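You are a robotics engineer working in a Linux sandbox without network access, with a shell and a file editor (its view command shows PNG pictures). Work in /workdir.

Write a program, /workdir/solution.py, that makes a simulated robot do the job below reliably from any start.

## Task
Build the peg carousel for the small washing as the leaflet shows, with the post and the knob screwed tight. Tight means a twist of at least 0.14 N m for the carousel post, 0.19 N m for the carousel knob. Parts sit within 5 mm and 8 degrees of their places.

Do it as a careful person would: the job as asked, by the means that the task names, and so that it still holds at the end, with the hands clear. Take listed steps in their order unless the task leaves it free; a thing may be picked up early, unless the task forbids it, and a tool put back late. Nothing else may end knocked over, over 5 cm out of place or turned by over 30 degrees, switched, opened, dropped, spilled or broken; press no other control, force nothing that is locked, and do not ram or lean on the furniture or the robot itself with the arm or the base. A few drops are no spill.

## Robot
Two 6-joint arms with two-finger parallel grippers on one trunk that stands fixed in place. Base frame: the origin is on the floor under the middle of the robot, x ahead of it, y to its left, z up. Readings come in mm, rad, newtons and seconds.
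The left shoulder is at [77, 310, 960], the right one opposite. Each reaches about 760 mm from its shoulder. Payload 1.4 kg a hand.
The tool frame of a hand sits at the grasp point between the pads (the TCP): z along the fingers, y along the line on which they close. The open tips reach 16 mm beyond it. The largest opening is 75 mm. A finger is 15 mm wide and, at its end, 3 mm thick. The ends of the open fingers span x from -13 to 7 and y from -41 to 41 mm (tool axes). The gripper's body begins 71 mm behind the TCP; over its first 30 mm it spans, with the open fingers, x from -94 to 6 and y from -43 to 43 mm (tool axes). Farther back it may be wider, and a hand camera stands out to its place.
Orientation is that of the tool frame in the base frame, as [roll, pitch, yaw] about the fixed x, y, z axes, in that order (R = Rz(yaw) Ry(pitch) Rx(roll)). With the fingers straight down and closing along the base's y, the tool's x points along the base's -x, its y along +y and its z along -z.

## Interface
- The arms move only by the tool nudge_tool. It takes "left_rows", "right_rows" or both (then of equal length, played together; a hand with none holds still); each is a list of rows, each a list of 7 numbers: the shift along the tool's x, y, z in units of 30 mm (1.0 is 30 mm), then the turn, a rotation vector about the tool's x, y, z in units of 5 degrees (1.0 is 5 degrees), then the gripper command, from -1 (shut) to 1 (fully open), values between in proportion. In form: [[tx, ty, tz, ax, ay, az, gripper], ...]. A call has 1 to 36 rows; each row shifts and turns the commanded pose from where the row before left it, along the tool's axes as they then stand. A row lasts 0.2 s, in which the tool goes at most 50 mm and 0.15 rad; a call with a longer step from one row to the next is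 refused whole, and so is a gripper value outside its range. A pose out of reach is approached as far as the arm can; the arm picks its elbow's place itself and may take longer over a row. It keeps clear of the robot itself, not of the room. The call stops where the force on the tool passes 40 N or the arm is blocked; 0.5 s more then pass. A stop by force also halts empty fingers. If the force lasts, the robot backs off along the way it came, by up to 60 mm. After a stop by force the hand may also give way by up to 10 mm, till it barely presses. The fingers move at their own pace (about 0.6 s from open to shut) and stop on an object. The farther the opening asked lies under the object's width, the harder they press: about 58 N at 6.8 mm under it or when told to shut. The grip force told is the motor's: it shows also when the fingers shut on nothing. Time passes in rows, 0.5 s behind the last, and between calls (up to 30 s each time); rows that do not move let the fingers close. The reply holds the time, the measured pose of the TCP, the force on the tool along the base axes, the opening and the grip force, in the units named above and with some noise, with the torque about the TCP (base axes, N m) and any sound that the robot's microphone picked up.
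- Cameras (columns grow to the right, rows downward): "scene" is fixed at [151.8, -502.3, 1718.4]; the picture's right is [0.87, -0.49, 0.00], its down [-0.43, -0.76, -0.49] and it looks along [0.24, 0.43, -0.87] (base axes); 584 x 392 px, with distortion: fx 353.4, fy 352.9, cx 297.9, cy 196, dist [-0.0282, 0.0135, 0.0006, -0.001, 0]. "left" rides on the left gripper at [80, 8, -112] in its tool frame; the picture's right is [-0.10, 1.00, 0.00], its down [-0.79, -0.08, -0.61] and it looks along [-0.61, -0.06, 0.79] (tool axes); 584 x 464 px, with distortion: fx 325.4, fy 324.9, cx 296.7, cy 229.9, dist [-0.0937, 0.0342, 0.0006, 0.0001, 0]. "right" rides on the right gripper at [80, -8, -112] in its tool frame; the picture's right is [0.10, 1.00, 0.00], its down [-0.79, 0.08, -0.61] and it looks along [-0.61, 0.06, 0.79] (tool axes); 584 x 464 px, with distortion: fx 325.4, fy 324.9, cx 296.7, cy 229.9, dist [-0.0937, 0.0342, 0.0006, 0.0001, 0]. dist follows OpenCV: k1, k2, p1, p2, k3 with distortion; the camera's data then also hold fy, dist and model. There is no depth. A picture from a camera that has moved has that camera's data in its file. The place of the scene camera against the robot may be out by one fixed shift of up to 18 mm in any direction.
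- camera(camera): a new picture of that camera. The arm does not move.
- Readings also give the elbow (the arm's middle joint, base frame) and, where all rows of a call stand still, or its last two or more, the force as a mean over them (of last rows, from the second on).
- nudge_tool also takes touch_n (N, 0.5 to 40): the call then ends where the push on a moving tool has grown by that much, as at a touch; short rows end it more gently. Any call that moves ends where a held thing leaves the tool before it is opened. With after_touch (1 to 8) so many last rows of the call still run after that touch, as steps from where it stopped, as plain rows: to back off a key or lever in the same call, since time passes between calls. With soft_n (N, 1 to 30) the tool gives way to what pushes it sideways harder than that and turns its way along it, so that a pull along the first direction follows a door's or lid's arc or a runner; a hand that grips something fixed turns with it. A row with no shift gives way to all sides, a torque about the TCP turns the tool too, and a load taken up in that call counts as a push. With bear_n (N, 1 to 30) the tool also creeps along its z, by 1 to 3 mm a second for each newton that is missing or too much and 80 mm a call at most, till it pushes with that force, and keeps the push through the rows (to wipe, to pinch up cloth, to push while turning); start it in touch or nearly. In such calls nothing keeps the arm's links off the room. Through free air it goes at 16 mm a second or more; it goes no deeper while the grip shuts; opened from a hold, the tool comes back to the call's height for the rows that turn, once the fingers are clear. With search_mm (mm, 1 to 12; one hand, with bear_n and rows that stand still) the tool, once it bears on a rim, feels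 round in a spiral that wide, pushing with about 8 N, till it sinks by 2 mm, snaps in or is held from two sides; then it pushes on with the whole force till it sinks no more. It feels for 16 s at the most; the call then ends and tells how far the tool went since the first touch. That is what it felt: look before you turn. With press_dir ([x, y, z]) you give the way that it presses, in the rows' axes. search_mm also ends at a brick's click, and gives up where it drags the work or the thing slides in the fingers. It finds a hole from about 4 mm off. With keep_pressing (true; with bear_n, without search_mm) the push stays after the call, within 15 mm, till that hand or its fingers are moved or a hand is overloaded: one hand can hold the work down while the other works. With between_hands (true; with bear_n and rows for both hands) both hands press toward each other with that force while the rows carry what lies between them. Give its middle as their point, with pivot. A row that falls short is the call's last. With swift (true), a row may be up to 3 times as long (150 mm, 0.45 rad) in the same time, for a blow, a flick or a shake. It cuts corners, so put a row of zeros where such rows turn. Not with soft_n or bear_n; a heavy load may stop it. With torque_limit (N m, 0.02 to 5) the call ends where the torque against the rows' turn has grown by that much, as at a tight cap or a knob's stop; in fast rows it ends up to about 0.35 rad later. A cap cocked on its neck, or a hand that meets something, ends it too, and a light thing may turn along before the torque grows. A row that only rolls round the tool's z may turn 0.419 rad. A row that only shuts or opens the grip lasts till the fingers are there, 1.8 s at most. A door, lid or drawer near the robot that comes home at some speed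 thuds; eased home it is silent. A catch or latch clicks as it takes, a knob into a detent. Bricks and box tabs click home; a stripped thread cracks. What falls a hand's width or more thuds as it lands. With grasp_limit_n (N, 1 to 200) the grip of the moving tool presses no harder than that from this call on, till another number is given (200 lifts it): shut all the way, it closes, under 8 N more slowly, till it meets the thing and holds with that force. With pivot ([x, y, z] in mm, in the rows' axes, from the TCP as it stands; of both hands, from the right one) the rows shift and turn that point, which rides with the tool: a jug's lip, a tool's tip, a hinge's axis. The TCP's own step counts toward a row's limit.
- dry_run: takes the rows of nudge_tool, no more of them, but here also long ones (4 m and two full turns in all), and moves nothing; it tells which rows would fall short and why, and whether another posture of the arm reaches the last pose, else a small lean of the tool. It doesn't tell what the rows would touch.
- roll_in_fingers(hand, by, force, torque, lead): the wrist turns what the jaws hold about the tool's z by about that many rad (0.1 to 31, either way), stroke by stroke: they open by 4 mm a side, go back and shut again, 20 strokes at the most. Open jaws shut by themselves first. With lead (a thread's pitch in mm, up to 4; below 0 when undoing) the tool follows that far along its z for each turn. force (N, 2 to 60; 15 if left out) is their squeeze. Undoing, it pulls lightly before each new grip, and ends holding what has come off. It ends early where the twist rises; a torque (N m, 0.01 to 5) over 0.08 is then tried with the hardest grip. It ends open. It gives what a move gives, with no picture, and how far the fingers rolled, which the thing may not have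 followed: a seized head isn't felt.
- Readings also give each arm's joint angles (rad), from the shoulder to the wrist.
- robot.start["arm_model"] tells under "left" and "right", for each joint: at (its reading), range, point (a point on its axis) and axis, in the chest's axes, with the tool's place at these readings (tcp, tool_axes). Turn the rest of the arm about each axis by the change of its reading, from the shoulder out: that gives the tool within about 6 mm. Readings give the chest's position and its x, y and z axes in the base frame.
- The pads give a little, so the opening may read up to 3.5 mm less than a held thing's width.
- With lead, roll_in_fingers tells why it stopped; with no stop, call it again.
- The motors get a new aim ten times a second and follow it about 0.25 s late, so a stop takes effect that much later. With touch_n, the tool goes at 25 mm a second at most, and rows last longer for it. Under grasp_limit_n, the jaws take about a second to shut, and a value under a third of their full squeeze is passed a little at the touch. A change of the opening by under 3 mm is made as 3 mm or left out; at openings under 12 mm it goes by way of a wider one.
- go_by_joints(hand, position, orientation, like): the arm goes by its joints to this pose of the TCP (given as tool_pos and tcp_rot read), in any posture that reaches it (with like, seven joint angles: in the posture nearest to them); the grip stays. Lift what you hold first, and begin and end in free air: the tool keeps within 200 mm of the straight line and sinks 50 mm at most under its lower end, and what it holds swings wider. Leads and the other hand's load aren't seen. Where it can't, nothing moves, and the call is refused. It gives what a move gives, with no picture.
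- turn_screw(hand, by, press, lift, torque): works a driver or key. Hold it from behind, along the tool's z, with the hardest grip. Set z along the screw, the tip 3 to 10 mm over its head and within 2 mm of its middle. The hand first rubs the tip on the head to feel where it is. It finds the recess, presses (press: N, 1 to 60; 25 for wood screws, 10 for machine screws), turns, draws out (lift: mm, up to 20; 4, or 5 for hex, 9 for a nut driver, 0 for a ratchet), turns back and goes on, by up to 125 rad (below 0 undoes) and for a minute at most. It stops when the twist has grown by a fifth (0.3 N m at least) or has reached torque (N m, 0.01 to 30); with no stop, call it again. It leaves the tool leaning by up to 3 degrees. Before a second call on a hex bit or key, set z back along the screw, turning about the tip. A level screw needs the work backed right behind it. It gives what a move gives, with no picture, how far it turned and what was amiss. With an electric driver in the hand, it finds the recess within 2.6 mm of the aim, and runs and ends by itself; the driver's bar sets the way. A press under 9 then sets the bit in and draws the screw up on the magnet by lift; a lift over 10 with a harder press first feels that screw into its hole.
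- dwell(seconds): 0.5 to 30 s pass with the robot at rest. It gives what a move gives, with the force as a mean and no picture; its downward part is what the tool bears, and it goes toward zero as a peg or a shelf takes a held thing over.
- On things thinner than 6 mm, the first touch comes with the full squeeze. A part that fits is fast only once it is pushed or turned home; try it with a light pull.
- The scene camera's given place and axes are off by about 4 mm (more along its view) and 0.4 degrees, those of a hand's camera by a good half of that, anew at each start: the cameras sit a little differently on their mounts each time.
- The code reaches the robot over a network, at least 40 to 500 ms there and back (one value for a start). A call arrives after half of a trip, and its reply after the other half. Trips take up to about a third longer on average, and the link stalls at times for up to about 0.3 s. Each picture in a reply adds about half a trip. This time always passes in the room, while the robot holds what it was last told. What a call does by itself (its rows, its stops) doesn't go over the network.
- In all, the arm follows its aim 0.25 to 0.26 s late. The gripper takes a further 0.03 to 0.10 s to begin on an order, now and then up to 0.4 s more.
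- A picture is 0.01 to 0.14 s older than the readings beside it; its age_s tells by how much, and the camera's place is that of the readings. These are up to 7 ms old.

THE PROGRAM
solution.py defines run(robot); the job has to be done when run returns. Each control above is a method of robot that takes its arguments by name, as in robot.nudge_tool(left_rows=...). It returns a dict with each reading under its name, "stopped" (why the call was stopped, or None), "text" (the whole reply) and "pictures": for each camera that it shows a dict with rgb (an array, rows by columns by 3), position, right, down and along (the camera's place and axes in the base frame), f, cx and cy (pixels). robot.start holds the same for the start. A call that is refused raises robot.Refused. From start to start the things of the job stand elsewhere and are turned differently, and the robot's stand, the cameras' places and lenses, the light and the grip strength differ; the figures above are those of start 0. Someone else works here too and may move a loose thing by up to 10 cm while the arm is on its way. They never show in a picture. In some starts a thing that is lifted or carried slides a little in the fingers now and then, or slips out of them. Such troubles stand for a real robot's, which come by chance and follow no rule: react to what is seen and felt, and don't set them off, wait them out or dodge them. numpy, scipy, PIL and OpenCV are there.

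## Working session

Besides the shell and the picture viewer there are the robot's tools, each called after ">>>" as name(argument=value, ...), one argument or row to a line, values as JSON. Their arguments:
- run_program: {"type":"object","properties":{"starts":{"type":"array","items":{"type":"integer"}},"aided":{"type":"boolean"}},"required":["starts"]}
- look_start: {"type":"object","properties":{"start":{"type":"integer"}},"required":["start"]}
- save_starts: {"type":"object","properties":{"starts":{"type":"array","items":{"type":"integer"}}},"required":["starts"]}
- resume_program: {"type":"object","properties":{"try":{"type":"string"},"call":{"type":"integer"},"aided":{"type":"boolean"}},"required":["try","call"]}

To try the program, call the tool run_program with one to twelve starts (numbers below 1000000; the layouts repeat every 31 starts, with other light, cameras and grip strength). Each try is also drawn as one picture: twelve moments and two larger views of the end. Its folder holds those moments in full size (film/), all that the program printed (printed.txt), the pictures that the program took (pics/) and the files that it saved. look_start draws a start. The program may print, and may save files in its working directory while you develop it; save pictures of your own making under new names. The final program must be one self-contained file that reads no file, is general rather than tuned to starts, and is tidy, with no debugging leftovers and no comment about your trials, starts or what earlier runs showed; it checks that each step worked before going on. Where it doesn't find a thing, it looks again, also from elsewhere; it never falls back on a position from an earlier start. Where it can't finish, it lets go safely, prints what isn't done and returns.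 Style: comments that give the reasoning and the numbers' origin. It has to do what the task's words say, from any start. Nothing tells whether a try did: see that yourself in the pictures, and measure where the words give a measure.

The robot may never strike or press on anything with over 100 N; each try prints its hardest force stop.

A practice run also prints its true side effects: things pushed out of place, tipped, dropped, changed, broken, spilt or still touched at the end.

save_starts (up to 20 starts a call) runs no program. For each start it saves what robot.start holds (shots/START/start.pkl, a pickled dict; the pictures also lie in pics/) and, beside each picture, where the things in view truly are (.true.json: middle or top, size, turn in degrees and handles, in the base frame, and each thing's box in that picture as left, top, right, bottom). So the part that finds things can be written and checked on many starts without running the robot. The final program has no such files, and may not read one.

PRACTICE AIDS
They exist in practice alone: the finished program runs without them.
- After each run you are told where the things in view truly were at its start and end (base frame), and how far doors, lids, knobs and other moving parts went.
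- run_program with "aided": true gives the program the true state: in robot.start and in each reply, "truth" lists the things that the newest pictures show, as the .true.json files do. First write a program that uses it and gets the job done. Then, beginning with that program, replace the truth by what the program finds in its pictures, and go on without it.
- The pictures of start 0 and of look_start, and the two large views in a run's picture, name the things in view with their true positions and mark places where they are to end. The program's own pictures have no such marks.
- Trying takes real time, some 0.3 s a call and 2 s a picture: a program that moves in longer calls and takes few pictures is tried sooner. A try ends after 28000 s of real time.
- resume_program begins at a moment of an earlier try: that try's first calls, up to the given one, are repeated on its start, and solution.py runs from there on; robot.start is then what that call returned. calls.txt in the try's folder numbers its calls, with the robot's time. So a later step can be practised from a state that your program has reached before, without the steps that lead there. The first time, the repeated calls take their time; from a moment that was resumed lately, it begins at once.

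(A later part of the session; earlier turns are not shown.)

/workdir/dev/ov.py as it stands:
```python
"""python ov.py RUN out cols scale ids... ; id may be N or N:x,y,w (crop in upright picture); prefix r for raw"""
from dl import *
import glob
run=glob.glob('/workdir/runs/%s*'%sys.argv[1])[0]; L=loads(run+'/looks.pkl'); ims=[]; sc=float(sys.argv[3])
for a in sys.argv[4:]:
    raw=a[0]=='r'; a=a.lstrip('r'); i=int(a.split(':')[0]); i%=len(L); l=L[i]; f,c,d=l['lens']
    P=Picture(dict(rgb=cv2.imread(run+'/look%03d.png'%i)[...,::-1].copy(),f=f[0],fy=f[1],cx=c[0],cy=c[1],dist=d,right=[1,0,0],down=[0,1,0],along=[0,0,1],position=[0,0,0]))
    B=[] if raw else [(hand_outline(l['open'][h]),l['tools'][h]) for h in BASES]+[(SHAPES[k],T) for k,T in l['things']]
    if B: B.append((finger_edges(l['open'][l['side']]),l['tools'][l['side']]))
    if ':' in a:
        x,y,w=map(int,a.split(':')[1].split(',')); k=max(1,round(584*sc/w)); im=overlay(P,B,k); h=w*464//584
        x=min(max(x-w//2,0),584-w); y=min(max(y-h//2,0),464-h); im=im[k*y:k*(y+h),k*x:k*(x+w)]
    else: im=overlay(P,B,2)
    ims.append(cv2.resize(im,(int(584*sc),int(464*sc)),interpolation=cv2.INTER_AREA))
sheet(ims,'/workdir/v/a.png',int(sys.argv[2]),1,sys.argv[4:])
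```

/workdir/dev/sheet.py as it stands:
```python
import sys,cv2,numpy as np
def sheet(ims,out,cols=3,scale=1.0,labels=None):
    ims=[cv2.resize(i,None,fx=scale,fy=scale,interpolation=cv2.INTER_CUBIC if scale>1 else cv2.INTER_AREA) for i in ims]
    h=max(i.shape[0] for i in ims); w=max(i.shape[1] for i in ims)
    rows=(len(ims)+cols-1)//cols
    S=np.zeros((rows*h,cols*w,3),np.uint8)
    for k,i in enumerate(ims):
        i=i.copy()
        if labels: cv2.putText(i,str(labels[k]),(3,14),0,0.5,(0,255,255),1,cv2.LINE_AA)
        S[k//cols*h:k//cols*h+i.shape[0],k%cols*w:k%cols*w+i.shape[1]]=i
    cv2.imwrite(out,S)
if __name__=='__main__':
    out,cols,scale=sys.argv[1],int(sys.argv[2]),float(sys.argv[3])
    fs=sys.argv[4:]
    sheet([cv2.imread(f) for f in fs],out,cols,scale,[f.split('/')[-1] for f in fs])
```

>>> run_program(
  starts=[160,165,172,180],
  aided=true,
)

```text
start 160: the program ran to its end; ended at 815 s after 337 calls; force stops 0; side effects: none; picture: runs/040_start160/film.png
truly, at the start (base frame, mm): carousel foot middle [428.0, 99.0, 771.0], turned -126.0 degrees; drip dish middle [540.0, -140.0, 772.0], turned -87.0 degrees; carousel hub middle [350.0, -258.0, 785.0], turned -87.0 degrees; carousel arm middle [308.0, 368.0, 778.0], turned -89.0 degrees; hanging peg middle [316.0, -97.0, 793.0], turned -87.0 degrees; carousel arm middle [352.0, 369.0, 778.0], turned -89.0 degrees; hanging peg middle [319.0, -159.0, 793.0], turned -87.0 degrees; carousel arm middle [381.0, 469.0, 768.0], turned 6.0 degrees; hanging peg middle [378.0, -94.0, 793.0], turned -87.0 degrees; carousel arm middle [440.0, 370.0, 778.0], turned -89.0 degrees; hanging peg middle [381.0, -156.0, 793.0], turned -87.0 degrees; carousel arm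 middle [484.0, 371.0, 778.0], turned -89.0 degrees; hanging peg middle [440.0, -90.0, 793.0], turned -87.0 degrees; carousel arm middle [528.0, 371.0, 778.0], turned -89.0 degrees; hanging peg middle [443.0, -152.0, 793.0], turned -87.0 degrees; clamp disc middle [464.0, -252.0, 768.0], turned -87.0 degrees
truly, at the end (base frame, mm): carousel foot middle [392.0, 125.0, 771.0], turned -128.0 degrees; drip dish middle [393.0, 125.0, 786.0], turned -25.0 degrees; carousel hub middle [393.0, 125.0, 953.0], turned -61.0 degrees; carousel arm middle [308.0, 368.0, 778.0], turned -89.0 degrees; hanging peg middle [316.0, -97.0, 793.0], turned -87.0 degrees; carousel arm middle [352.0, 369.0, 778.0], turned -89.0 degrees; hanging peg middle [319.0, -159.0, 793.0], turned -87.0 degrees; carousel arm middle [381.0, 469.0, 768.0], turned 6.0 degrees; hanging peg middle [378.0, -93.0, 793.0], turned -87.0 degrees; hanging peg middle [381.0, -155.0, 793.0], turned -87.0 degrees; carousel arm middle [484.0, 371.0, 778.0], turned -89.0 degrees; hanging peg middle [440.0, -90.0, 793.0], turned -87.0 degrees; carousel arm middle [528.0, 371.0, 778.0], turned -89.0 degrees; hanging peg middle [443.0, -152.0, 793.0], turned -87.0 degrees; clamp disc middle [464.0, -252.0, 768.0], turned -87.0 degrees; carousel post middle [392.0, 125.0, 885.0], turned -16.0 degrees
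layout 5 [('post', 1, 0.1), ('hub', 1, 0.3)]
placing the foot: the foot isn't where it was
fitting the post: the post slipped out of the fingers
The post is tight at 0.30 N m.
EXC prog.Trouble: stop
Not done: fitting the arm and all after it.
1344s real, 814s robot, fitted 3

start 165: the program ran to its end; ended at 260 s after 93 calls; force stops 0; side effects: none; picture: runs/040_start165/film.png
truly, at the start (base frame, mm): carousel foot middle [530.0, 133.0, 771.0], turned -45.0 degrees; drip dish middle [522.0, -113.0, 772.0], turned -88.0 degrees; carousel hub middle [330.0, -229.0, 785.0], turned -88.0 degrees; carousel arm middle [311.0, 492.0, 778.0], turned -97.0 degrees; hanging peg middle [298.0, -67.0, 793.0], turned -88.0 degrees; carousel arm middle [355.0, 487.0, 778.0], turned -97.0 degrees; hanging peg middle [301.0, -129.0, 793.0], turned -88.0 degrees; carousel arm middle [399.0, 482.0, 778.0], turned -97.0 degrees; hanging peg middle [360.0, -64.0, 793.0], turned -88.0 degrees; carousel arm middle [442.0, 476.0, 778.0], turned -97.0 degrees; hanging peg middle [363.0, -126.0, 793.0], turned -88.0 degrees; carousel arm middle [486.0, 471.0, 778.0], turned -97.0 degrees; hanging peg middle [422.0, -62.0, 793.0], turned -88.0 degrees; carousel arm middle [530.0, 466.0, 778.0], turned -97.0 degrees; hanging peg middle [425.0, -124.0, 793.0], turned -88.0 degrees; clamp disc middle [445.0, -224.0, 768.0], turned -88.0 degrees
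truly, at the end (base frame, mm): carousel foot middle [530.0, 133.0, 771.0], turned -45.0 degrees; drip dish middle [522.0, -113.0, 772.0], turned -88.0 degrees; carousel hub middle [330.0, -229.0, 785.0], turned -88.0 degrees; carousel arm middle [311.0, 492.0, 778.0], turned -97.0 degrees; hanging peg middle [298.0, -67.0, 793.0], turned -88.0 degrees; carousel arm middle [355.0, 487.0, 778.0], turned -97.0 degrees; hanging peg middle [301.0, -129.0, 793.0], turned -88.0 degrees; carousel arm middle [399.0, 482.0, 778.0], turned -97.0 degrees; hanging peg middle [360.0, -64.0, 793.0], turned -88.0 degrees; carousel arm middle [442.0, 476.0, 778.0], turned -97.0 degrees; hanging peg middle [363.0, -126.0, 793.0], turned -88.0 degrees; carousel arm middle [486.0, 471.0, 778.0], turned -97.0 degrees; hanging peg middle [422.0, -62.0, 793.0], turned -88.0 degrees; carousel arm middle [530.0, 466.0, 778.0], turned -97.0 degrees; hanging peg middle [425.0, -124.0, 793.0], turned -88.0 degrees; clamp disc middle [445.0, -224.0, 768.0], turned -88.0 degrees
layout 10 [('post', 1, 0.25), ('hub', 1, 0.15)]
EXC prog.Trouble: not found: peg, post, peg tray
Not done: placing the foot and all after it.
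347s real, 260s robot, fitted 0

start 172: the program ran to its end; ended at 878 s after 394 calls; force stops 0; side effects: none; picture: runs/040_start172/film.png
truly, at the start (base frame, mm): carousel foot middle [578.0, 191.0, 771.0], turned 85.0 degrees; drip dish middle [584.0, -73.0, 772.0], turned -85.0 degrees; carousel hub middle [396.0, -197.0, 785.0], turned -85.0 degrees; carousel arm middle [356.0, 472.0, 778.0], turned -93.0 degrees; hanging peg middle [358.0, -37.0, 793.0], turned -85.0 degrees; carousel arm middle [400.0, 470.0, 778.0], turned -93.0 degrees; hanging peg middle [363.0, -98.0, 793.0], turned -85.0 degrees; carousel arm middle [444.0, 467.0, 778.0], turned -93.0 degrees; hanging peg middle [420.0, -31.0, 793.0], turned -85.0 degrees; carousel arm middle [488.0, 465.0, 778.0], turned -93.0 degrees; hanging peg middle [425.0, -93.0, 793.0], turned -85.0 degrees; carousel arm middle [532.0, 463.0, 778.0], turned -93.0 degrees; hanging peg middle [482.0, -26.0, 793.0], turned -85.0 degrees; carousel arm middle [576.0, 461.0, 778.0], turned -93.0 degrees; hanging peg middle [487.0, -88.0, 793.0], turned -85.0 degrees; clamp disc middle [511.0, -188.0, 768.0], turned -85.0 degrees
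truly, at the end (base frame, mm): carousel foot middle [384.0, 211.0, 771.0], turned 96.0 degrees; drip dish middle [384.0, 210.0, 786.0], turned -112.0 degrees; carousel hub middle [384.0, 211.0, 953.0], turned -43.0 degrees; carousel arm middle [356.0, 472.0, 778.0], turned -93.0 degrees; hanging peg middle [358.0, -37.0, 793.0], turned -85.0 degrees; carousel arm middle [400.0, 470.0, 778.0], turned -93.0 degrees; hanging peg middle [363.0, -98.0, 793.0], turned -85.0 degrees; carousel arm middle [444.0, 467.0, 778.0], turned -93.0 degrees; hanging peg middle [420.0, -31.0, 793.0], turned -85.0 degrees; carousel arm middle [488.0, 465.0, 778.0], turned -93.0 degrees; hanging peg middle [425.0, -93.0, 793.0], turned -85.0 degrees; carousel arm middle [532.0, 463.0, 778.0], turned -93.0 degrees; hanging peg middle [480.0, -26.0, 793.0], turned -85.0 degrees; carousel arm middle [576.0, 461.0, 778.0], turned -93.0 degrees; hanging peg middle [487.0, -88.0, 793.0], turned -85.0 degrees; clamp disc middle [511.0, -188.0, 768.0], turned -85.0 degrees
layout 17 [('post', 1, 0.45), ('hub', 1, 0.1)]
fitting the post: the post slipped out of the fingers
The post is tight at 0.48 N m.
fitting the hub: the hub slipped out of the fingers
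EXC prog.Trouble: stop
Not done: fitting the arm and all after it.
1455s real, 878s robot, fitted 3

start 180: the program ran to its end; ended at 780 s after 338 calls; force stops 0; side effects: none; picture: runs/040_start180/film.png
truly, at the start (base frame, mm): carousel foot middle [486.0, 181.0, 771.0], turned -64.0 degrees; drip dish middle [565.0, -51.0, 772.0], turned -89.0 degrees; carousel hub middle [370.0, -162.0, 785.0], turned -89.0 degrees; carousel arm middle [355.0, 491.0, 778.0], turned -88.0 degrees; hanging peg middle [343.0, 1.0, 793.0], turned -89.0 degrees; carousel arm middle [399.0, 492.0, 778.0], turned -88.0 degrees; hanging peg middle [344.0, -61.0, 793.0], turned -89.0 degrees; carousel arm middle [443.0, 494.0, 778.0], turned -88.0 degrees; hanging peg middle [405.0, 1.0, 793.0], turned -89.0 degrees; carousel arm middle [487.0, 495.0, 778.0], turned -88.0 degrees; hanging peg middle [406.0, -61.0, 793.0], turned -89.0 degrees; carousel arm middle [531.0, 497.0, 778.0], turned -88.0 degrees; hanging peg middle [467.0, 2.0, 793.0], turned -89.0 degrees; carousel arm middle [575.0, 498.0, 778.0], turned -88.0 degrees; hanging peg middle [468.0, -60.0, 793.0], turned -89.0 degrees; clamp disc middle [485.0, -160.0, 768.0], turned -89.0 degrees
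truly, at the end (base frame, mm): carousel foot middle [386.0, 231.0, 771.0], turned -64.0 degrees; drip dish middle [386.0, 230.0, 786.0], turned -107.0 degrees; carousel hub middle [375.0, 105.0, 781.0], turned 60.0 degrees; carousel arm middle [355.0, 491.0, 778.0], turned -88.0 degrees; hanging peg middle [342.0, 1.0, 793.0], turned -89.0 degrees; carousel arm middle [399.0, 492.0, 778.0], turned -88.0 degrees; hanging peg middle [344.0, -61.0, 793.0], turned -89.0 degrees; carousel arm middle [443.0, 494.0, 778.0], turned -88.0 degrees; hanging peg middle [405.0, 1.0, 793.0], turned -89.0 degrees; carousel arm middle [487.0, 495.0, 778.0], turned -88.0 degrees; hanging peg middle [406.0, -61.0, 793.0], turned -89.0 degrees; carousel arm middle [531.0, 497.0, 778.0], turned -88.0 degrees; hanging peg middle [467.0, 2.0, 793.0], turned -89.0 degrees; carousel arm middle [575.0, 498.0, 778.0], turned -88.0 degrees; hanging peg middle [468.0, -60.0, 793.0], turned -89.0 degrees; clamp disc middle [485.0, -160.0, 768.0], turned -89.0 degrees
layout 25 [('post', 1, 0.18), ('hub', 1, 0.45)]
fitting the post: the post slipped out of the fingers
tightening the post: the arm fell short of a pose
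The post is tight at 0.39 N m.
fitting the hub: the hub slipped out of the fingers
fitting the hub: no hub is to be found where a hand can take it
fitting the hub: no hub is to be found where a hand can take it
fitting the hub: no hub is to be found where a hand can take it
fitting the hub: no hub is to be found where a hand can take it
EXC prog.Trouble: cap
Not done: fitting the hub and all after it.
1189s real, 780s robot, fitted 2
```

```bash
cd /workdir/dev; cp final_038.py /workdir/solution.py; export OMP_NUM_THREADS=1; grep "look \|missing\|tray \|find peg" /workdir/runs/040_start165/log.txt | cut -c1-190 | head -70; python3 ov.py 040_start165 3 0.75 0 1 2 3 4 5
```

```text
[3 6s] look 0 right fing 0.79/8.8
[3 6s] find peg [168  27] 0.00/1.0/0 0.00/1.0/85 0.42/1.0/84
[3 6s] find peg [157  48] 0.00/1.0/0 0.00/1.0/85 0.00/1.0/84
[3 6s] find peg [140  19] 0.00/0.9/0 0.00/1.0/85 0.44/1.0/84
[3 6s] missing ['dish', 'arm', 'knob', 'peg', 'hub', 'disc', 'foot', 'post', 'arm tray', 'peg tray'] [[ 404. -242.  763.]
[5 15s] look 1 right fing 0.88/0.1
[5 15s] find peg [207  64] 0.00/1.0/0 0.00/1.0/85 0.00/1.0/84
[5 15s] find peg [213  21] 0.00/1.0/0 0.44/0.9/85
[5 15s] find peg [199  44] 0.00/1.0/0 0.00/1.0/85
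[5 15s] find peg [186  55] 0.00/1.0/85 0.00/0.9/84
[5 15s] find peg [224  51] 0.00/1.0/0 0.00/1.0/85 0.50/1.0/84
[5 15s] find peg [241  33] 0.00/1.0/0 0.43/1.0/85
[5 15s] find peg [241  28] 0.00/1.0/0 0.49/1.0/85
[5 15s] missing ['dish', 'arm', 'knob', 'peg', 'hub', 'disc', 'foot', 'post', 'arm tray', 'peg tray'] [[ 483. -115.  763.]
[7 25s] look 2 right fing 0.77/0.1
[7 25s] find peg [179  38] 0.00/1.0/0 0.38/1.0/85 0.45/1.0/84
[7 25s] find peg [199  14] 0.00/0.8/0 0.41/1.0/85 0.41/1.0/84
[7 25s] find peg [159  30] 0.00/1.0/0 0.00/1.0/85 0.00/1.0/84
[7 25s] find peg [198  19] 0.00/0.8/0 0.44/0.8/85 0.40/1.0/84
[7 25s] find peg [181  25] 0.00/1.0/85
[7 25s] missing ['dish', 'arm', 'knob', 'peg', 'hub', 'disc', 'post', 'arm tray', 'peg tray'] [[ 489. -115.  763.]
[9 37s] look 3 right fing 0.79/0.0 foot 0.85/12.5
[9 37s] find peg [115  15] 0.00/0.7/0 0.48/1.0/85 0.00/1.0/84
[9 37s] missing ['arm', 'knob', 'peg', 'hub', 'disc', 'post', 'arm tray', 'peg tray'] []
[11 44s] look 4 right fing 0.78/0.0
[11 44s] find peg [119  52] 0.00/1.0/0 0.00/1.0/85 0.45/1.0/84
[11 44s] find peg [136  40] 0.00/1.0/0 0.00/1.0/85 0.40/1.0/84
[11 44s] find peg [107  56] 0.00/1.0/85 0.00/1.0/84
[11 44s] missing ['arm', 'knob', 'peg', 'hub', 'post', 'arm tray', 'peg tray'] []
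[13 50s] look 5 right fing 0.86/0.0 dish 0.73/3.0 foot 0.85/1.7 disc 0.82/10.9
[13 50s] find peg [183  18] 0.00/0.9/0 0.39/1.0/85 0.37/1.0/84
[13 50s] missing ['arm', 'knob', 'peg', 'hub', 'post', 'arm tray', 'peg tray'] []
[15 56s] look 6 right fing 0.87/0.0 dish 0.65(c0.5)/2.7 disc 0.72/0.8
[15 56s] find peg [202  32] 0.00/1.0/0 0.00/1.0/85 0.35/1.0/84
[15 56s] find peg [192  50] 0.00/1.0/0 0.00/1.0/85 0.38/1.0/84
[15 56s] find peg [231  36] 0.00/1.0/0 0.41/1.0/85 0.49/1.0/84
[15 56s] find peg [206  29] 0.00/1.0/0 0.00/1.0/85 0.00/1.0/84
[15 56s] missing ['arm', 'knob', 'peg', 'hub', 'post', 'arm tray', 'peg tray'] [[ 306. -238.  784.]]
[17 60s] look 7 right fing 0.83/0.0 disc 0.72/4.3
[17 60s] find peg [171  69] 0.00/1.0/0 0.43/1.0/85 0.49/1.0/84
[17 60s] find peg [185  54] 0.00/1.0/0 0.00/1.0/85 0.00/1.0/84
[17 60s] find peg [206  60] 0.00/1.0/0 0.00/1.0/85 0.00/1.0/84
[17 60s] missing ['arm', 'knob', 'peg', 'post', 'arm tray', 'peg tray'] []
[19 68s] look 8 right fing 0.87/0.0 foot 0.90/2.3 dish 0.64(c0.2)/1.0
[19 68s] missing ['arm', 'knob', 'peg', 'post', 'arm tray', 'peg tray'] [[333. 478. 789.]
[21 77s] look 9 right fing 0.77/0.0 dish 0.61(c0.0)/1.6 disc 0.76/1.6
[21 77s] find peg [116  28] 0.00/1.0/0 0.45/1.0/85 0.41/1.0/84
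[21 77s] find peg [102  45] 0.00/1.0/0 0.57/1.0/85 0.00/1.0/84
[21 77s] missing ['dish', 'arm', 'knob', 'peg', 'post', 'arm tray', 'peg tray'] [[392. -56. 771.]]
[23 82s] look 10 right fing 0.75/0.0 dish 0.64/0.2 disc 0.82/0.2
[23 82s] find peg [136  54] 0.00/1.0/0 0.00/1.0/85 0.00/1.0/84
[23 82s] find peg [174  23] 0.41/1.0/0 0.00/1.0/85 0.41/1.0/84
[23 82s] find peg [154  41] 0.00/1.0/0 0.41/1.0/85 0.43/1.0/84
[23 82s] find peg [175  16] 0.00/0.9/0 0.33/1.0/85 0.41/1.0/84
[23 82s] find peg [117  43] 0.00/1.0/0 0.00/1.0/85
[23 82s] find peg [130  23] 0.00/1.0/0 0.00/1.0/85
[23 82s] missing ['dish', 'arm', 'knob', 'peg', 'post', 'arm tray', 'peg tray'] [[ 496. -121.  763.]]
[25 89s] look 11 right fing 0.90/0.0 dish 0.70/1.0 disc 0.75/0.4
[25 89s] find peg [242  32] 0.00/1.0/0 0.46/1.0/85 0.48/1.0/84
[25 89s] find peg [264   5] 0.52/0.8/85 0.00/0.8/84
[25 89s] missing ['arm', 'knob', 'peg', 'post', 'arm tray', 'peg tray'] [[365. -41. 771.]]
[28 97s] look 12 left fing 0.93/3.4 dish 0.85/31.2 foot 0.89/13.8 disc 0.77/0.4
[28 97s] find peg [14 12] 0.33/1.0/85 0.33/1.0/84
[28 97s] find peg [59 33] 0.00/1.0/85 0.32/1.0/84
[28 97s] find peg [66 36] 0.00/1.0/85 0.00/1.0/84
[28 97s] missing ['arm', 'knob', 'peg', 'post', 'arm tray', 'peg tray'] []
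[30 104s] look 13 left fing 0.90/0.1
[30 104s] missing ['arm', 'knob', 'peg', 'post', 'arm tray', 'peg tray'] [[426. 463. 789.]
[32 114s] look 14 left fing 0.93/0.1 foot 0.90/3.2 arm 0.92/1.5 arm 0.92/0.2
[32 114s] missing ['arm', 'knob', 'peg', 'post', 'arm tray', 'peg tray'] [[516. 453. 789.]
```

View /workdir/v/a.png

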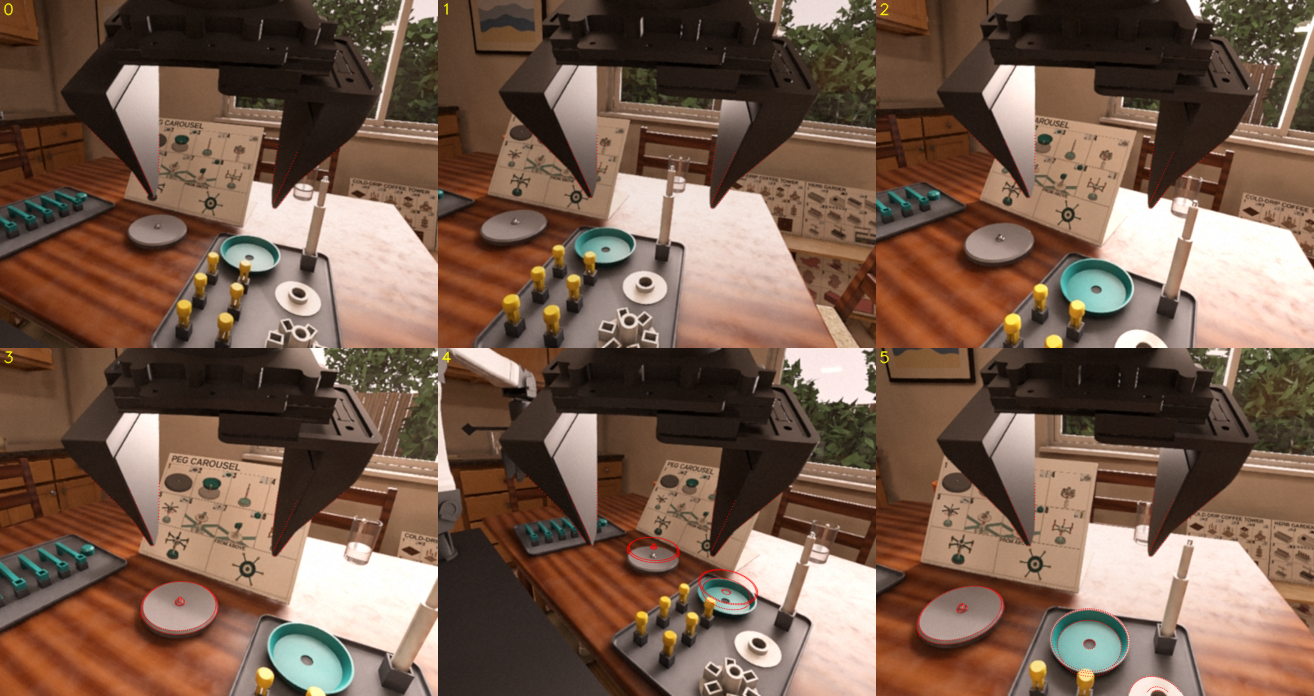

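```bash
cd /workdir/dev; cat src/c_picture.py
```

```text
# ---------------------------------------------------------------------------------- pictures

class Picture:
    """A picture with its lens model and the measures of edges and colours that the fits need."""
    BINS, PAD = 12, 96

    def __init__(self, data):
        self.rgb = data["rgb"]
        self.focal, self.centre = np.array([data["f"], data["fy"]]), np.array([data["cx"], data["cy"]])
        self.dist = np.array(data["dist"], float)
        u, _, v = np.linalg.svd(np.array([data["right"], data["down"], data["along"]], float).T)
        self.given = pose(u @ v, data["position"])
        self.pose = self.given
        self.smooth = cv2.GaussianBlur(self.rgb.astype(np.float32), (0, 0), 0.6)
        self.maps = {}

    def halved(self):
        """The picture at half the size, in which a shape matches though it is some percent too large or small."""
        small = copy.copy(self)
        small.rgb = cv2.resize(self.rgb, None, fx=0.5, fy=0.5, interpolation=cv2.INTER_AREA)
        small.focal, small.centre, small.maps = self.focal / 2, (self.centre - 0.5) / 2, {}
        small.smooth = small.rgb.astype(np.float32)
        return small

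    def pixels(self, X):
        """Where points of the camera's frame show."""
        n = X[..., :2] / np.maximum(X[..., 2:], 1e-3)
        x, y = n[..., 0], n[..., 1]
        r = np.minimum(x * x + y * y, 3)
        k1, k2, p1, p2 = self.dist[:4]
        g = 1 + k1 * r + k2 * r * r
        return self.centre + self.focal * np.stack(
            [x * g + 2 * p1 * x * y + p2 * (r + 2 * x * x), y * g + p1 * (r + 2 * y * y) + 2 * p2 * x * y], -1)

    def project(self, points):
        return self.pixels(apply(inv(self.pose), points))

    def on_level(self, pixels, z):
        """Where the rays through these pixels meet the height z."""
        K = np.array([[self.focal[0], 0, self.centre[0]], [0, self.focal[1], self.centre[1]], [0, 0, 1]])
        n = cv2.undistortPoints(np.array(pixels, float).reshape(-1, 1, 2), K, self.dist).reshape(-1, 2)
        rays = np.c_[n, np.ones(len(n))] @ self.pose[:3, :3].T
        return self.pose[:3, 3] + rays * ((z - self.pose[2, 3]) / np.minimum(rays[:, 2], -1e-3))[:, None]

    def shows(self, u, margin=4):
        return ((u > margin) & (u < np.array(self.rgb.shape[1::-1]) - 1 - margin)).all(-1)

    @staticmethod
    def sample(image, u):
        u = np.clip(u, -10, 2000).astype(np.float32)
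        if u.ndim == 2:
            return Picture.sample(image, u[:, None])[:, 0]
        return cv2.remap(image, u[..., 0], u[..., 1], cv2.INTER_LINEAR, borderMode=cv2.BORDER_REPLICATE)

    def edge_pixels(self, X, tangents):
        """For edge points: the pixel, the normal there, and the pixels that 1 mm of the edge takes up."""
        u = self.pixels(X)
        t = (self.pixels(X + 0.1 * tangents) - u) * 10
        length = np.maximum(np.linalg.norm(t, axis=-1), 1e-9)
        return u, np.stack([-t[..., 1], t[..., 0]], -1) / length[..., None], length

    def pixel_rates(self, X):
        """How the pixels of points move for each mm along the camera's axes."""
        u = self.pixels(X)
        return np.stack([self.pixels(X + 0.01 * e) - u for e in np.eye(3)], -1) * 100

    def find_edges(self, u, normals, reach):
        """The offset along its normal of the likeliest edge near each pixel, and its contrast."""
        k = int(2 * reach) + 3
        d = np.arange(-k, k + 1) * 0.5
        grid, along = u[:, None] + d[None, :, None] * normals[:, None], normals[:, None, ::-1] * [1, -1]
        colour = sum(self.sample(self.smooth, grid + s * along) for s in (-1, 0, 1)) / 3
        g, d = np.linalg.norm(colour[:, 2:] - colour[:, :-2], axis=2), d[1:-1]
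        peak = (g[:, 1:-1] >= g[:, :-2]) & (g[:, 1:-1] > g[:, 2:])
        merit = peak * np.minimum(g[:, 1:-1], 25) * np.exp(-0.5 * (d[1:-1] / (0.6 * reach)) ** 2)
        i, j = np.arange(len(u)), merit.argmax(1) + 1
        a, b, c = g[i, j - 1], g[i, j], g[i, j + 1]
        return d[j] + 0.25 * np.clip((a - c) / np.minimum(a - 2 * b + c, -1e-6), -1, 1), b * (merit.max(1) > 0)

    def edge_maps(self):
        """For each of 12 directions, how much each pixel (padded) looks like an edge with that normal."""
        if "edges" not in self.maps:
            image = cv2.GaussianBlur(self.smooth, (0, 0), 0.9)
            gx, gy = cv2.Sobel(image, -1, 1, 0) / 8, cv2.Sobel(image, -1, 0, 1) / 8
            xx, yy, xy = (gx * gx).sum(2), (gy * gy).sum(2), (gx * gy).sum(2)
            g, angle = np.sqrt(xx + yy), 0.5 * np.arctan2(2 * xy, xx - yy)
            maps = [g / (g + 6) * np.square(np.square(np.square(np.cos(angle - np.float32(np.pi * k / self.BINS)))))
                    for k in range(self.BINS)]
            self.maps["edges"] = np.stack([np.pad(m, self.PAD) for m in maps])
        return self.maps["edges"]

    def bins(self, normals):
        return np.round(np.arctan2(normals[..., 1], normals[..., 0]) / np.pi * self.BINS).astype(int) % self.BINS

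    def shifted_mean(self, maps, layers, u, reach):
        """The mean of padded maps at the pixels u, for each shift of up to reach pixels."""
        total = np.zeros((2 * reach + 1,) * 2, np.float32)
        near = self.shows(u, reach + 1 - self.PAD)
        for k, (x, y) in zip(layers[near], np.round(u[near]).astype(int) + self.PAD):
            total += maps[k, y - reach:y + reach + 1, x - reach:x + reach + 1]
        return total / len(u)

    def colour_map(self, colour):
        """0 to 1 for each pixel. The bounds part teal and yellow from the brown wood and the grey trays."""
        if colour not in self.maps:
            r, g, b = cv2.split(self.smooth + 4)
            if colour == "teal":
                level = np.minimum((g - r) / g - 0.10, (b - r) / g - 0.04) * 12
            elif colour == "yellow":
                level = np.minimum((g - b) / g - 0.2 - 1.2 * np.maximum(0.86 - g / r, 0), g / r - 0.66) * 12
            else:
                level = np.minimum(np.minimum(b, g) / r - 0.6, r / g - 0.85) * 12 * (g > 70)
            self.maps[colour] = np.clip(level, 0, 1)
        return self.maps[colour]


def unhidden(X, bodies):
    """The indices of the points X (camera frame) that none of the bodies (shape, pose there) hides."""
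    keep = np.arange(len(X))
    for shape, T in bodies:
        corners = apply(T, shape.corners)
        if not len(keep) or not len(corners) or corners[:, 2].max() < 0:
            continue
        near = np.arange(len(keep))
        if corners[:, 2].min() > 5:
            box, x = corners[:, :2] / corners[:, 2:], X[keep, :2] / X[keep, 2:]
            near = np.flatnonzero((x > box.min(0)).all(1) & (x < box.max(0)).all(1))
        if len(near):
            back = inv(T)
            keep = np.delete(keep, near[shape.hides(back[:3, 3], apply(back, X[keep[near]]))])
    return keep


def seen_edges(picture, shape, T, others):
    """The edge points and tangents (in its own frame) that show of a shape at T in the camera's frame."""
    points, tangents = shape.edges(inv(T)[:3, 3])
    X = apply(T, points)
    u, _, length = picture.edge_pixels(X, tangents @ T[:3, :3].T)
    keep = np.flatnonzero((X[:, 2] > 20) & picture.shows(u) & (length * X[:, 2] > 0.25 * picture.focal[0]))
    keep = keep[unhidden(X[keep], [(shape, T)] + others)]
    return points[keep], tangents[keep]


def colour_share(picture, shape, T, others):
    """The share of a shape's unhidden core that shows its colour; 1 where that can't be told."""
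    if shape.colour is None:
        return 1.0
    X = apply(T, shape.core)
    X = X[(X[:, 2] > 20) & picture.shows(picture.pixels(X))]
    X = X[unhidden(X, others)]
    return float(picture.sample(picture.colour_map(shape.colour), picture.pixels(X)).mean()) if len(X) > 3 else 1.0


class Fit:
    """The pose of a shape against the camera that best joins its edges with a guess and its covariance.

    step is the change from the guess, in the shape's axes. info and pull are the edges' own normal
    equations for that step, and quality is the share of the edges that were found where they belong.
    """
    EDGE_SIGMA = 0.7  # px; an edge point scatters by 0.3 px, but neighbours err alike

    def __init__(self, picture, shape, guess, cov, others):
        self.picture, self.shape, self.guess, self.others = picture, shape, guess, others
        self.root = np.linalg.cholesky(cov + spread(1e-3, 1e-3))
        self.step, self.quality, self.colour, self.reach = np.zeros(6), 0.0, 0.0, 0
        self.points, self.tangents = seen_edges(picture, shape, guess, others)
        self.count = len(self.points)
        if self.count < 12:
            return
        trials = [self.refine(step, reaches) for step, reaches in self.starts()]
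        self.step = max(trials, key=lambda t: t[0] - 0.002 * self.surprise(t[1]) ** 2)[1]
        self.points, self.tangents = seen_edges(picture, shape, self.pose(), others)
        self.count = len(self.points)
        if self.count >= 12:
            self.quality, self.step, self.info, self.pull = self.refine(self.step, (2, 1.5))
            self.colour = colour_share(picture, shape, self.pose(), others)

    def pose(self, step=None):
        return self.guess @ from_step(self.step if step is None else step)

    def surprise(self, step):
        """The length of a step in standard deviations of the guess."""
        return np.linalg.norm(np.linalg.solve(self.root, step))

    def good(self, least=0):
        """More is asked of a wide search or an unlikely result. Shade takes most of a colour, and all of a pale one."""
        wide = np.clip((self.reach - 8) / 12, 0, 1)
        least = max(least, 0.52 + 0.13 * wide, min(0.06 * self.surprise(self.step) + 0.34, 0.8))
        return self.quality > least and (self.colour > 0.12 + 0.45 * wide or self.shape.colour == "pale")

    def share(self):
        """How much of the shape is in the picture and not hidden by others."""
        return self.count / len(self.shape.own_edges(inv(self.pose())[:3, 3], 10000)[0])

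    def rates(self, T, points):
        """How the pixels of points move with a step of the shape: n by 2 by 6."""
        J = self.picture.pixel_rates(apply(T, points)) @ T[:3, :3]
        return np.concatenate([J, np.cross(points[:, None], J)], 2)

    def starts(self):
        """Steps to refine from: a search over shifts in the picture and over the largest other motions."""
        every = slice(None, None, 1 + len(self.points) // 150)
        points, tangents = self.points[every], self.tangents[every]
        G = self.rates(self.guess, points) @ self.root
        shift = G.mean(0)
        rest = (G - shift).reshape(-1, 6)
        sizes, modes = np.linalg.eigh(rest.T @ rest / len(points))
        sizes = np.sqrt(np.maximum(sizes, 0))
        shift_cov = shift @ shift.T + 0.25 * np.eye(2)
        self.reach = reach = int(min(3.5 * np.sqrt(np.linalg.eigvalsh(shift_cov)[1]) + 1, 70))
        if reach < 4 and sizes[-1] < 0.8:
            return [(np.zeros(6), (3, 2))]
        grids = [np.linspace(-2, 2, 1 + 2 * min(int(size * 0.8), most)) if size > 1.25 else [0]
                 for size, most in zip(sizes[:-4:-1], (4, 2, 1))]
        offsets = np.stack(np.meshgrid(*[np.arange(-reach, reach + 1)] * 2), -1)
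        found = []
        for weights in itertools.product(*grids):
            z = modes[:, :-4:-1] @ weights
            z -= shift.T @ np.linalg.solve(shift_cov, shift @ z)
            T = self.pose(self.root @ z)
            u, normals, _ = self.picture.edge_pixels(apply(T, points), tangents @ T[:3, :3].T)
            scores = self.picture.shifted_mean(self.picture.edge_maps(), self.picture.bins(normals), u, reach)
            scores -= 0.003 * (((offsets @ np.linalg.inv(shift_cov)) * offsets).sum(-1) + z @ z)
            for _ in range(2):
                best = offsets[np.unravel_index(scores.argmax(), scores.shape)]
                found.append((scores.max(), best, self.root @ (z + shift.T @ np.linalg.solve(shift_cov, best))))
                scores[np.abs(offsets - best).max(-1) < 5] = -1
        found.sort(key=lambda f: -f[0])
        rivals = [f for f in found if np.abs(f[1] - found[0][1]).max() >= 5 and f[0] > 0.7 * found[0][0]]
        return [(f[2], (4, 3, 3, 2, 2) if sizes[-1] > 1 else (3, 2, 2)) for f in found[:2] + rivals[:2]]

    def refine(self, step, reaches):
        for reach in reaches:
            T = self.pose(step)
            u, normals, length = self.picture.edge_pixels(apply(T, self.points), self.tangents @ T[:3, :3].T)
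            offset, contrast = self.picture.find_edges(u, normals, reach)
            J = np.einsum("nk,nkj->nj", normals, self.rates(T, self.points))
            J -= np.c_[J[:, :3] @ skew(step[3:]), J[:, :3] @ skew(step[:3]) + J[:, 3:] @ skew(step[3:])] / 2  # the step's own bend
            room = np.minimum(length * self.shape.spacing / 3, 1)  # samples closer than 3 px tell the same
            trust = room * np.clip((contrast - 2) / 14, 0, 1) * self.picture.shows(u) / self.EDGE_SIGMA ** 2
            target, miss = offset + J @ step, offset
            for _ in range(3):
                weight = trust / (1 + (3 * miss / reach) ** 2) ** 2
                info, pull = J.T @ (J * weight[:, None]), J.T @ (weight * target)
                step = self.root @ np.linalg.solve(np.eye(6) + self.root.T @ info @ self.root, self.root.T @ pull)
                miss = target - J @ step
        quality = np.sum(room * np.clip((contrast - 2) / 6, 0, 1) * np.exp(-miss ** 2)) / room.sum()
        return float(quality), step, info, pull
```

```bash
cd /workdir/dev; export OMP_NUM_THREADS=1; cat dl.py | head -40; python3 - <<'E'
from dl import *
for n in (1,4):
    im=cv2.imread('/workdir/runs/040_start165/look%03d.png'%n)[...,::-1]
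    pts={1:[(98,402),(134,366),(151,418),(181,381),(160,337),(203,345)],4:[(272,358),(305,342),(327,326),(300,394),(337,368),(362,343)]}[n]
    hsv=cv2.cvtColor(np.ascontiguousarray(im),cv2.COLOR_RGB2HSV_FULL)
    for x,y in pts: print(im[y,x],hsv[y,x],im[y+15,x],hsv[y+15,x])
E
```

```text
"""dev helpers: truth -> things, overlays"""
import pickle, json, time, sys
import numpy as np, cv2
import prog
from prog import *
from sheet import sheet
np.set_printoptions(precision=2,suppress=True,linewidth=170)
KIND={'carousel foot':'foot','drip dish':'dish','carousel hub':'hub','carousel arm':'arm','hanging peg':'peg','clamp disc':'disc','carousel knob':'knob','carousel post':'post'}
def truth_poses(things):
    out=[]
    for t in things:
        k=KIND.get(t['name'])
        if k: out.append((k,at(t['centre'][0],t['centre'][1],t['foot_top_z'][0],t['yaw']),t))
    return out
def seed(world,things,sig=0.5):
    P=truth_poses(things); flat=lambda mm,d:spread([mm,mm,0.05],[0.03,0.03,d])
    for k,T,t in P:
        if k in ('knob','post'): continue
        if t['tilt']>45:
            T=at(*t['centre'],t['yaw'])@turn(x=90)@at(z=-17); world.add(k,T,spread(2,5))
        else: world.add(k,T,flat(sig,0.7))
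    hub=world.one('hub').T; tray=world.add('peg tray',hub@at(-68,99),flat(1,0.7))
    post=world.add('post',tray.T@POST_HOLDER,spread([1.5,1.5,.1],[1,1,.01]))
    arms=[a for a in world.all('arm') if tilt_of(a.T)<5]; far=max(arms,key=lambda a:a.T[0,3])
    world.add('knob',far.T@at(-1.6,49.4),flat(2,.01))
    world.add('arm tray',far.T@inv(ARM_RESTS[-1]),flat(1.5,1))
def overlay(pic,bodies,k=2,hands=2,flip=True):
    im=cv2.resize(pic.rgb[...,::-1],None,fx=k,fy=k,interpolation=cv2.INTER_CUBIC)
    for i,(s,T) in enumerate(bodies):
        if not len(s.points) and not len(s.cones): continue
        p,_=seen_edges(pic,s,T,bodies[:i]+bodies[i+1:] if len(s.corners) else [])
        if len(p):
            for u in (pic.pixels(apply(T,p))+.5)*k-.5: cv2.circle(im,(int(u[0]*16),int(u[1]*16)),10,(0,0,255),-1,cv2.LINE_AA,4)
    return im[::-1,::-1].copy() if flip else im
def read_pose(r,side): return pose(Rotation.from_euler('xyz',r[side+'_tcp_rot']).as_matrix(),r[side+'_tool_pos'])
def shot(s): return pickle.load(open(f'/workdir/shots/{s}/start.pkl','rb'))
def shot_truth(s): return json.load(open(f'/workdir/shots/{s}/pics/000_scene.true.json'))['things']

def loads(p):
    f=open(p,'rb'); out=[]
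[49 41 29] [ 26 104  49] [67 64 42] [38 95 67]
[47 36 28] [ 18 103  47] [56 42 35] [14 96 56]
[33 22 17] [ 13 124  33] [46 33 26] [ 15 111  46]
[28 20 15] [ 16 118  28] [35 22 18] [ 10 124  35]
[37 26 18] [ 18 131  37] [22 13 11] [  8 127  22]
[40 30 24] [ 16 102  40] [40 30 25] [14 96 40]
[38 28 23] [ 14 101  38] [38 29 25] [13 87 38]
[103  73  51] [ 18 129 103] [102  71  50] [ 17 130 102]
[89 59 42] [ 15 135  89] [93 65 45] [ 18 132  93]
[37 28 21] [ 19 110  37] [26 21 15] [ 23 108  26]
[95 67 48] [ 17 126  95] [35 28 21] [ 21 102  35]
[70 48 33] [ 17 135  70] [68 46 32] [ 17 135  68]
```

```bash
cd /workdir/dev; export OMP_NUM_THREADS=1; python3 - <<'E'
from dl import *
for n in (1,4):
    im=cv2.imread('/workdir/runs/040_start165/look%03d.png'%n)[::-1,::-1,::-1]
    pts={1:[(98,402),(134,366),(151,418),(181,381),(160,337),(203,345)],4:[(272,358),(305,342),(327,326),(300,394),(337,368),(362,343)]}[n]
    for x,y in pts:
        print(*[ '%s g/r %.2f (g-b)/g %.2f |'%(c,(c[1]+4.)/(c[0]+4.),(float(c[1])-c[2])/(c[1]+4.)) for c in (im[y-5,x],im[y+3,x],im[y+17,x])])
    print('wood',im[400,60],im[420,200],'tray',im[440,180],im[400,380],'finger',im[150,205],im[150,400],im[60,300])
E
cat ov.py; ls /workdir/shots | tr '\n' ' '
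```

```text
[230 190  58] g/r 0.83 (g-b)/g 0.68 | [161 110  15] g/r 0.69 (g-b)/g 0.83 | [94 59  7] g/r 0.64 (g-b)/g 0.83 |
[235 201  83] g/r 0.86 (g-b)/g 0.58 | [142  90  15] g/r 0.64 (g-b)/g 0.80 | [97 62 16] g/r 0.65 (g-b)/g 0.70 |
[226 187  62] g/r 0.83 (g-b)/g 0.65 | [137  87  10] g/r 0.65 (g-b)/g 0.85 | [81 50  9] g/r 0.64 (g-b)/g 0.76 |
[170 125  35] g/r 0.74 (g-b)/g 0.70 | [143  93  19] g/r 0.66 (g-b)/g 0.76 | [71 48 26] g/r 0.69 (g-b)/g 0.42 |
[235 204 101] g/r 0.87 (g-b)/g 0.50 | [150  97  19] g/r 0.66 (g-b)/g 0.77 | [68 49 31] g/r 0.74 (g-b)/g 0.34 |
[242 216 138] g/r 0.89 (g-b)/g 0.35 | [157 103  22] g/r 0.66 (g-b)/g 0.76 | [115  89  60] g/r 0.78 (g-b)/g 0.31 |
wood [116  56  34] [150 133 128] tray [136 120 116] [200 164 149] finger [195 175 168] [151 132 125] [30 20 15]
[253 204  59] g/r 0.81 (g-b)/g 0.70 | [166 113  14] g/r 0.69 (g-b)/g 0.85 | [143  99  25] g/r 0.70 (g-b)/g 0.72 |
[249 205  71] g/r 0.83 (g-b)/g 0.64 | [156 107  18] g/r 0.69 (g-b)/g 0.80 | [96 76 58] g/r 0.80 (g-b)/g 0.23 |
[190 133  28] g/r 0.71 (g-b)/g 0.77 | [123  75   6] g/r 0.62 (g-b)/g 0.87 | [93 80 75] g/r 0.87 (g-b)/g 0.06 |
[118  80  33] g/r 0.69 (g-b)/g 0.56 | [124 101  84] g/r 0.82 (g-b)/g 0.16 | [28 23 21] g/r 0.84 (g-b)/g 0.07 |
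[152  95  18] g/r 0.63 (g-b)/g 0.78 | [108  67   9] g/r 0.63 (g-b)/g 0.82 | [114  98  88] g/r 0.86 (g-b)/g 0.10 |
[247 207 115] g/r 0.84 (g-b)/g 0.44 | [148  95  23] g/r 0.65 (g-b)/g 0.73 | [101  76  56] g/r 0.76 (g-b)/g 0.25 |
wood [50 41 36] [29 16  7] tray [62 50 45] [168 150 144] finger [201 180 172] [26 17 12] [28 20 16]
"""python ov.py RUN out cols scale ids... ; id may be N or N:x,y,w (crop in upright picture); prefix r for raw"""
from dl import *
import glob
run=glob.glob('/workdir/runs/%s*'%sys.argv[1])[0]; L=loads(run+'/looks.pkl'); ims=[]; sc=float(sys.argv[3])
for a in sys.argv[4:]:
    raw=a[0]=='r'; a=a.lstrip('r'); i=int(a.split(':')[0]); i%=len(L); l=L[i]; f,c,d=l['lens']
    P=Picture(dict(rgb=cv2.imread(run+'/look%03d.png'%i)[...,::-1].copy(),f=f[0],fy=f[1],cx=c[0],cy=c[1],dist=d,right=[1,0,0],down=[0,1,0],along=[0,0,1],position=[0,0,0]))
    B=[] if raw else [(hand_outline(l['open'][h]),l['tools'][h]) for h in BASES]+[(SHAPES[k],T) for k,T in l['things']]
    if B: B.append((finger_edges(l['open'][l['side']]),l['tools'][l['side']]))
    if ':' in a:
        x,y,w=map(int,a.split(':')[1].split(',')); k=max(1,round(584*sc/w)); im=overlay(P,B,k); h=w*464//584
        x=min(max(x-w//2,0),584-w); y=min(max(y-h//2,0),464-h); im=im[k*y:k*(y+h),k*x:k*(x+w)]
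    else: im=overlay(P,B,2)
    ims.append(cv2.resize(im,(int(584*sc),int(464*sc)),interpolation=cv2.INTER_AREA))
sheet(ims,'/workdir/v/a.png',int(sys.argv[2]),1,sys.argv[4:])
0 1 10 11 12 13 14 15 16 17 18 19 2 20 21 22 23 24 25 26 27 28 29 3 30 4 5 6 7 8 9 
```

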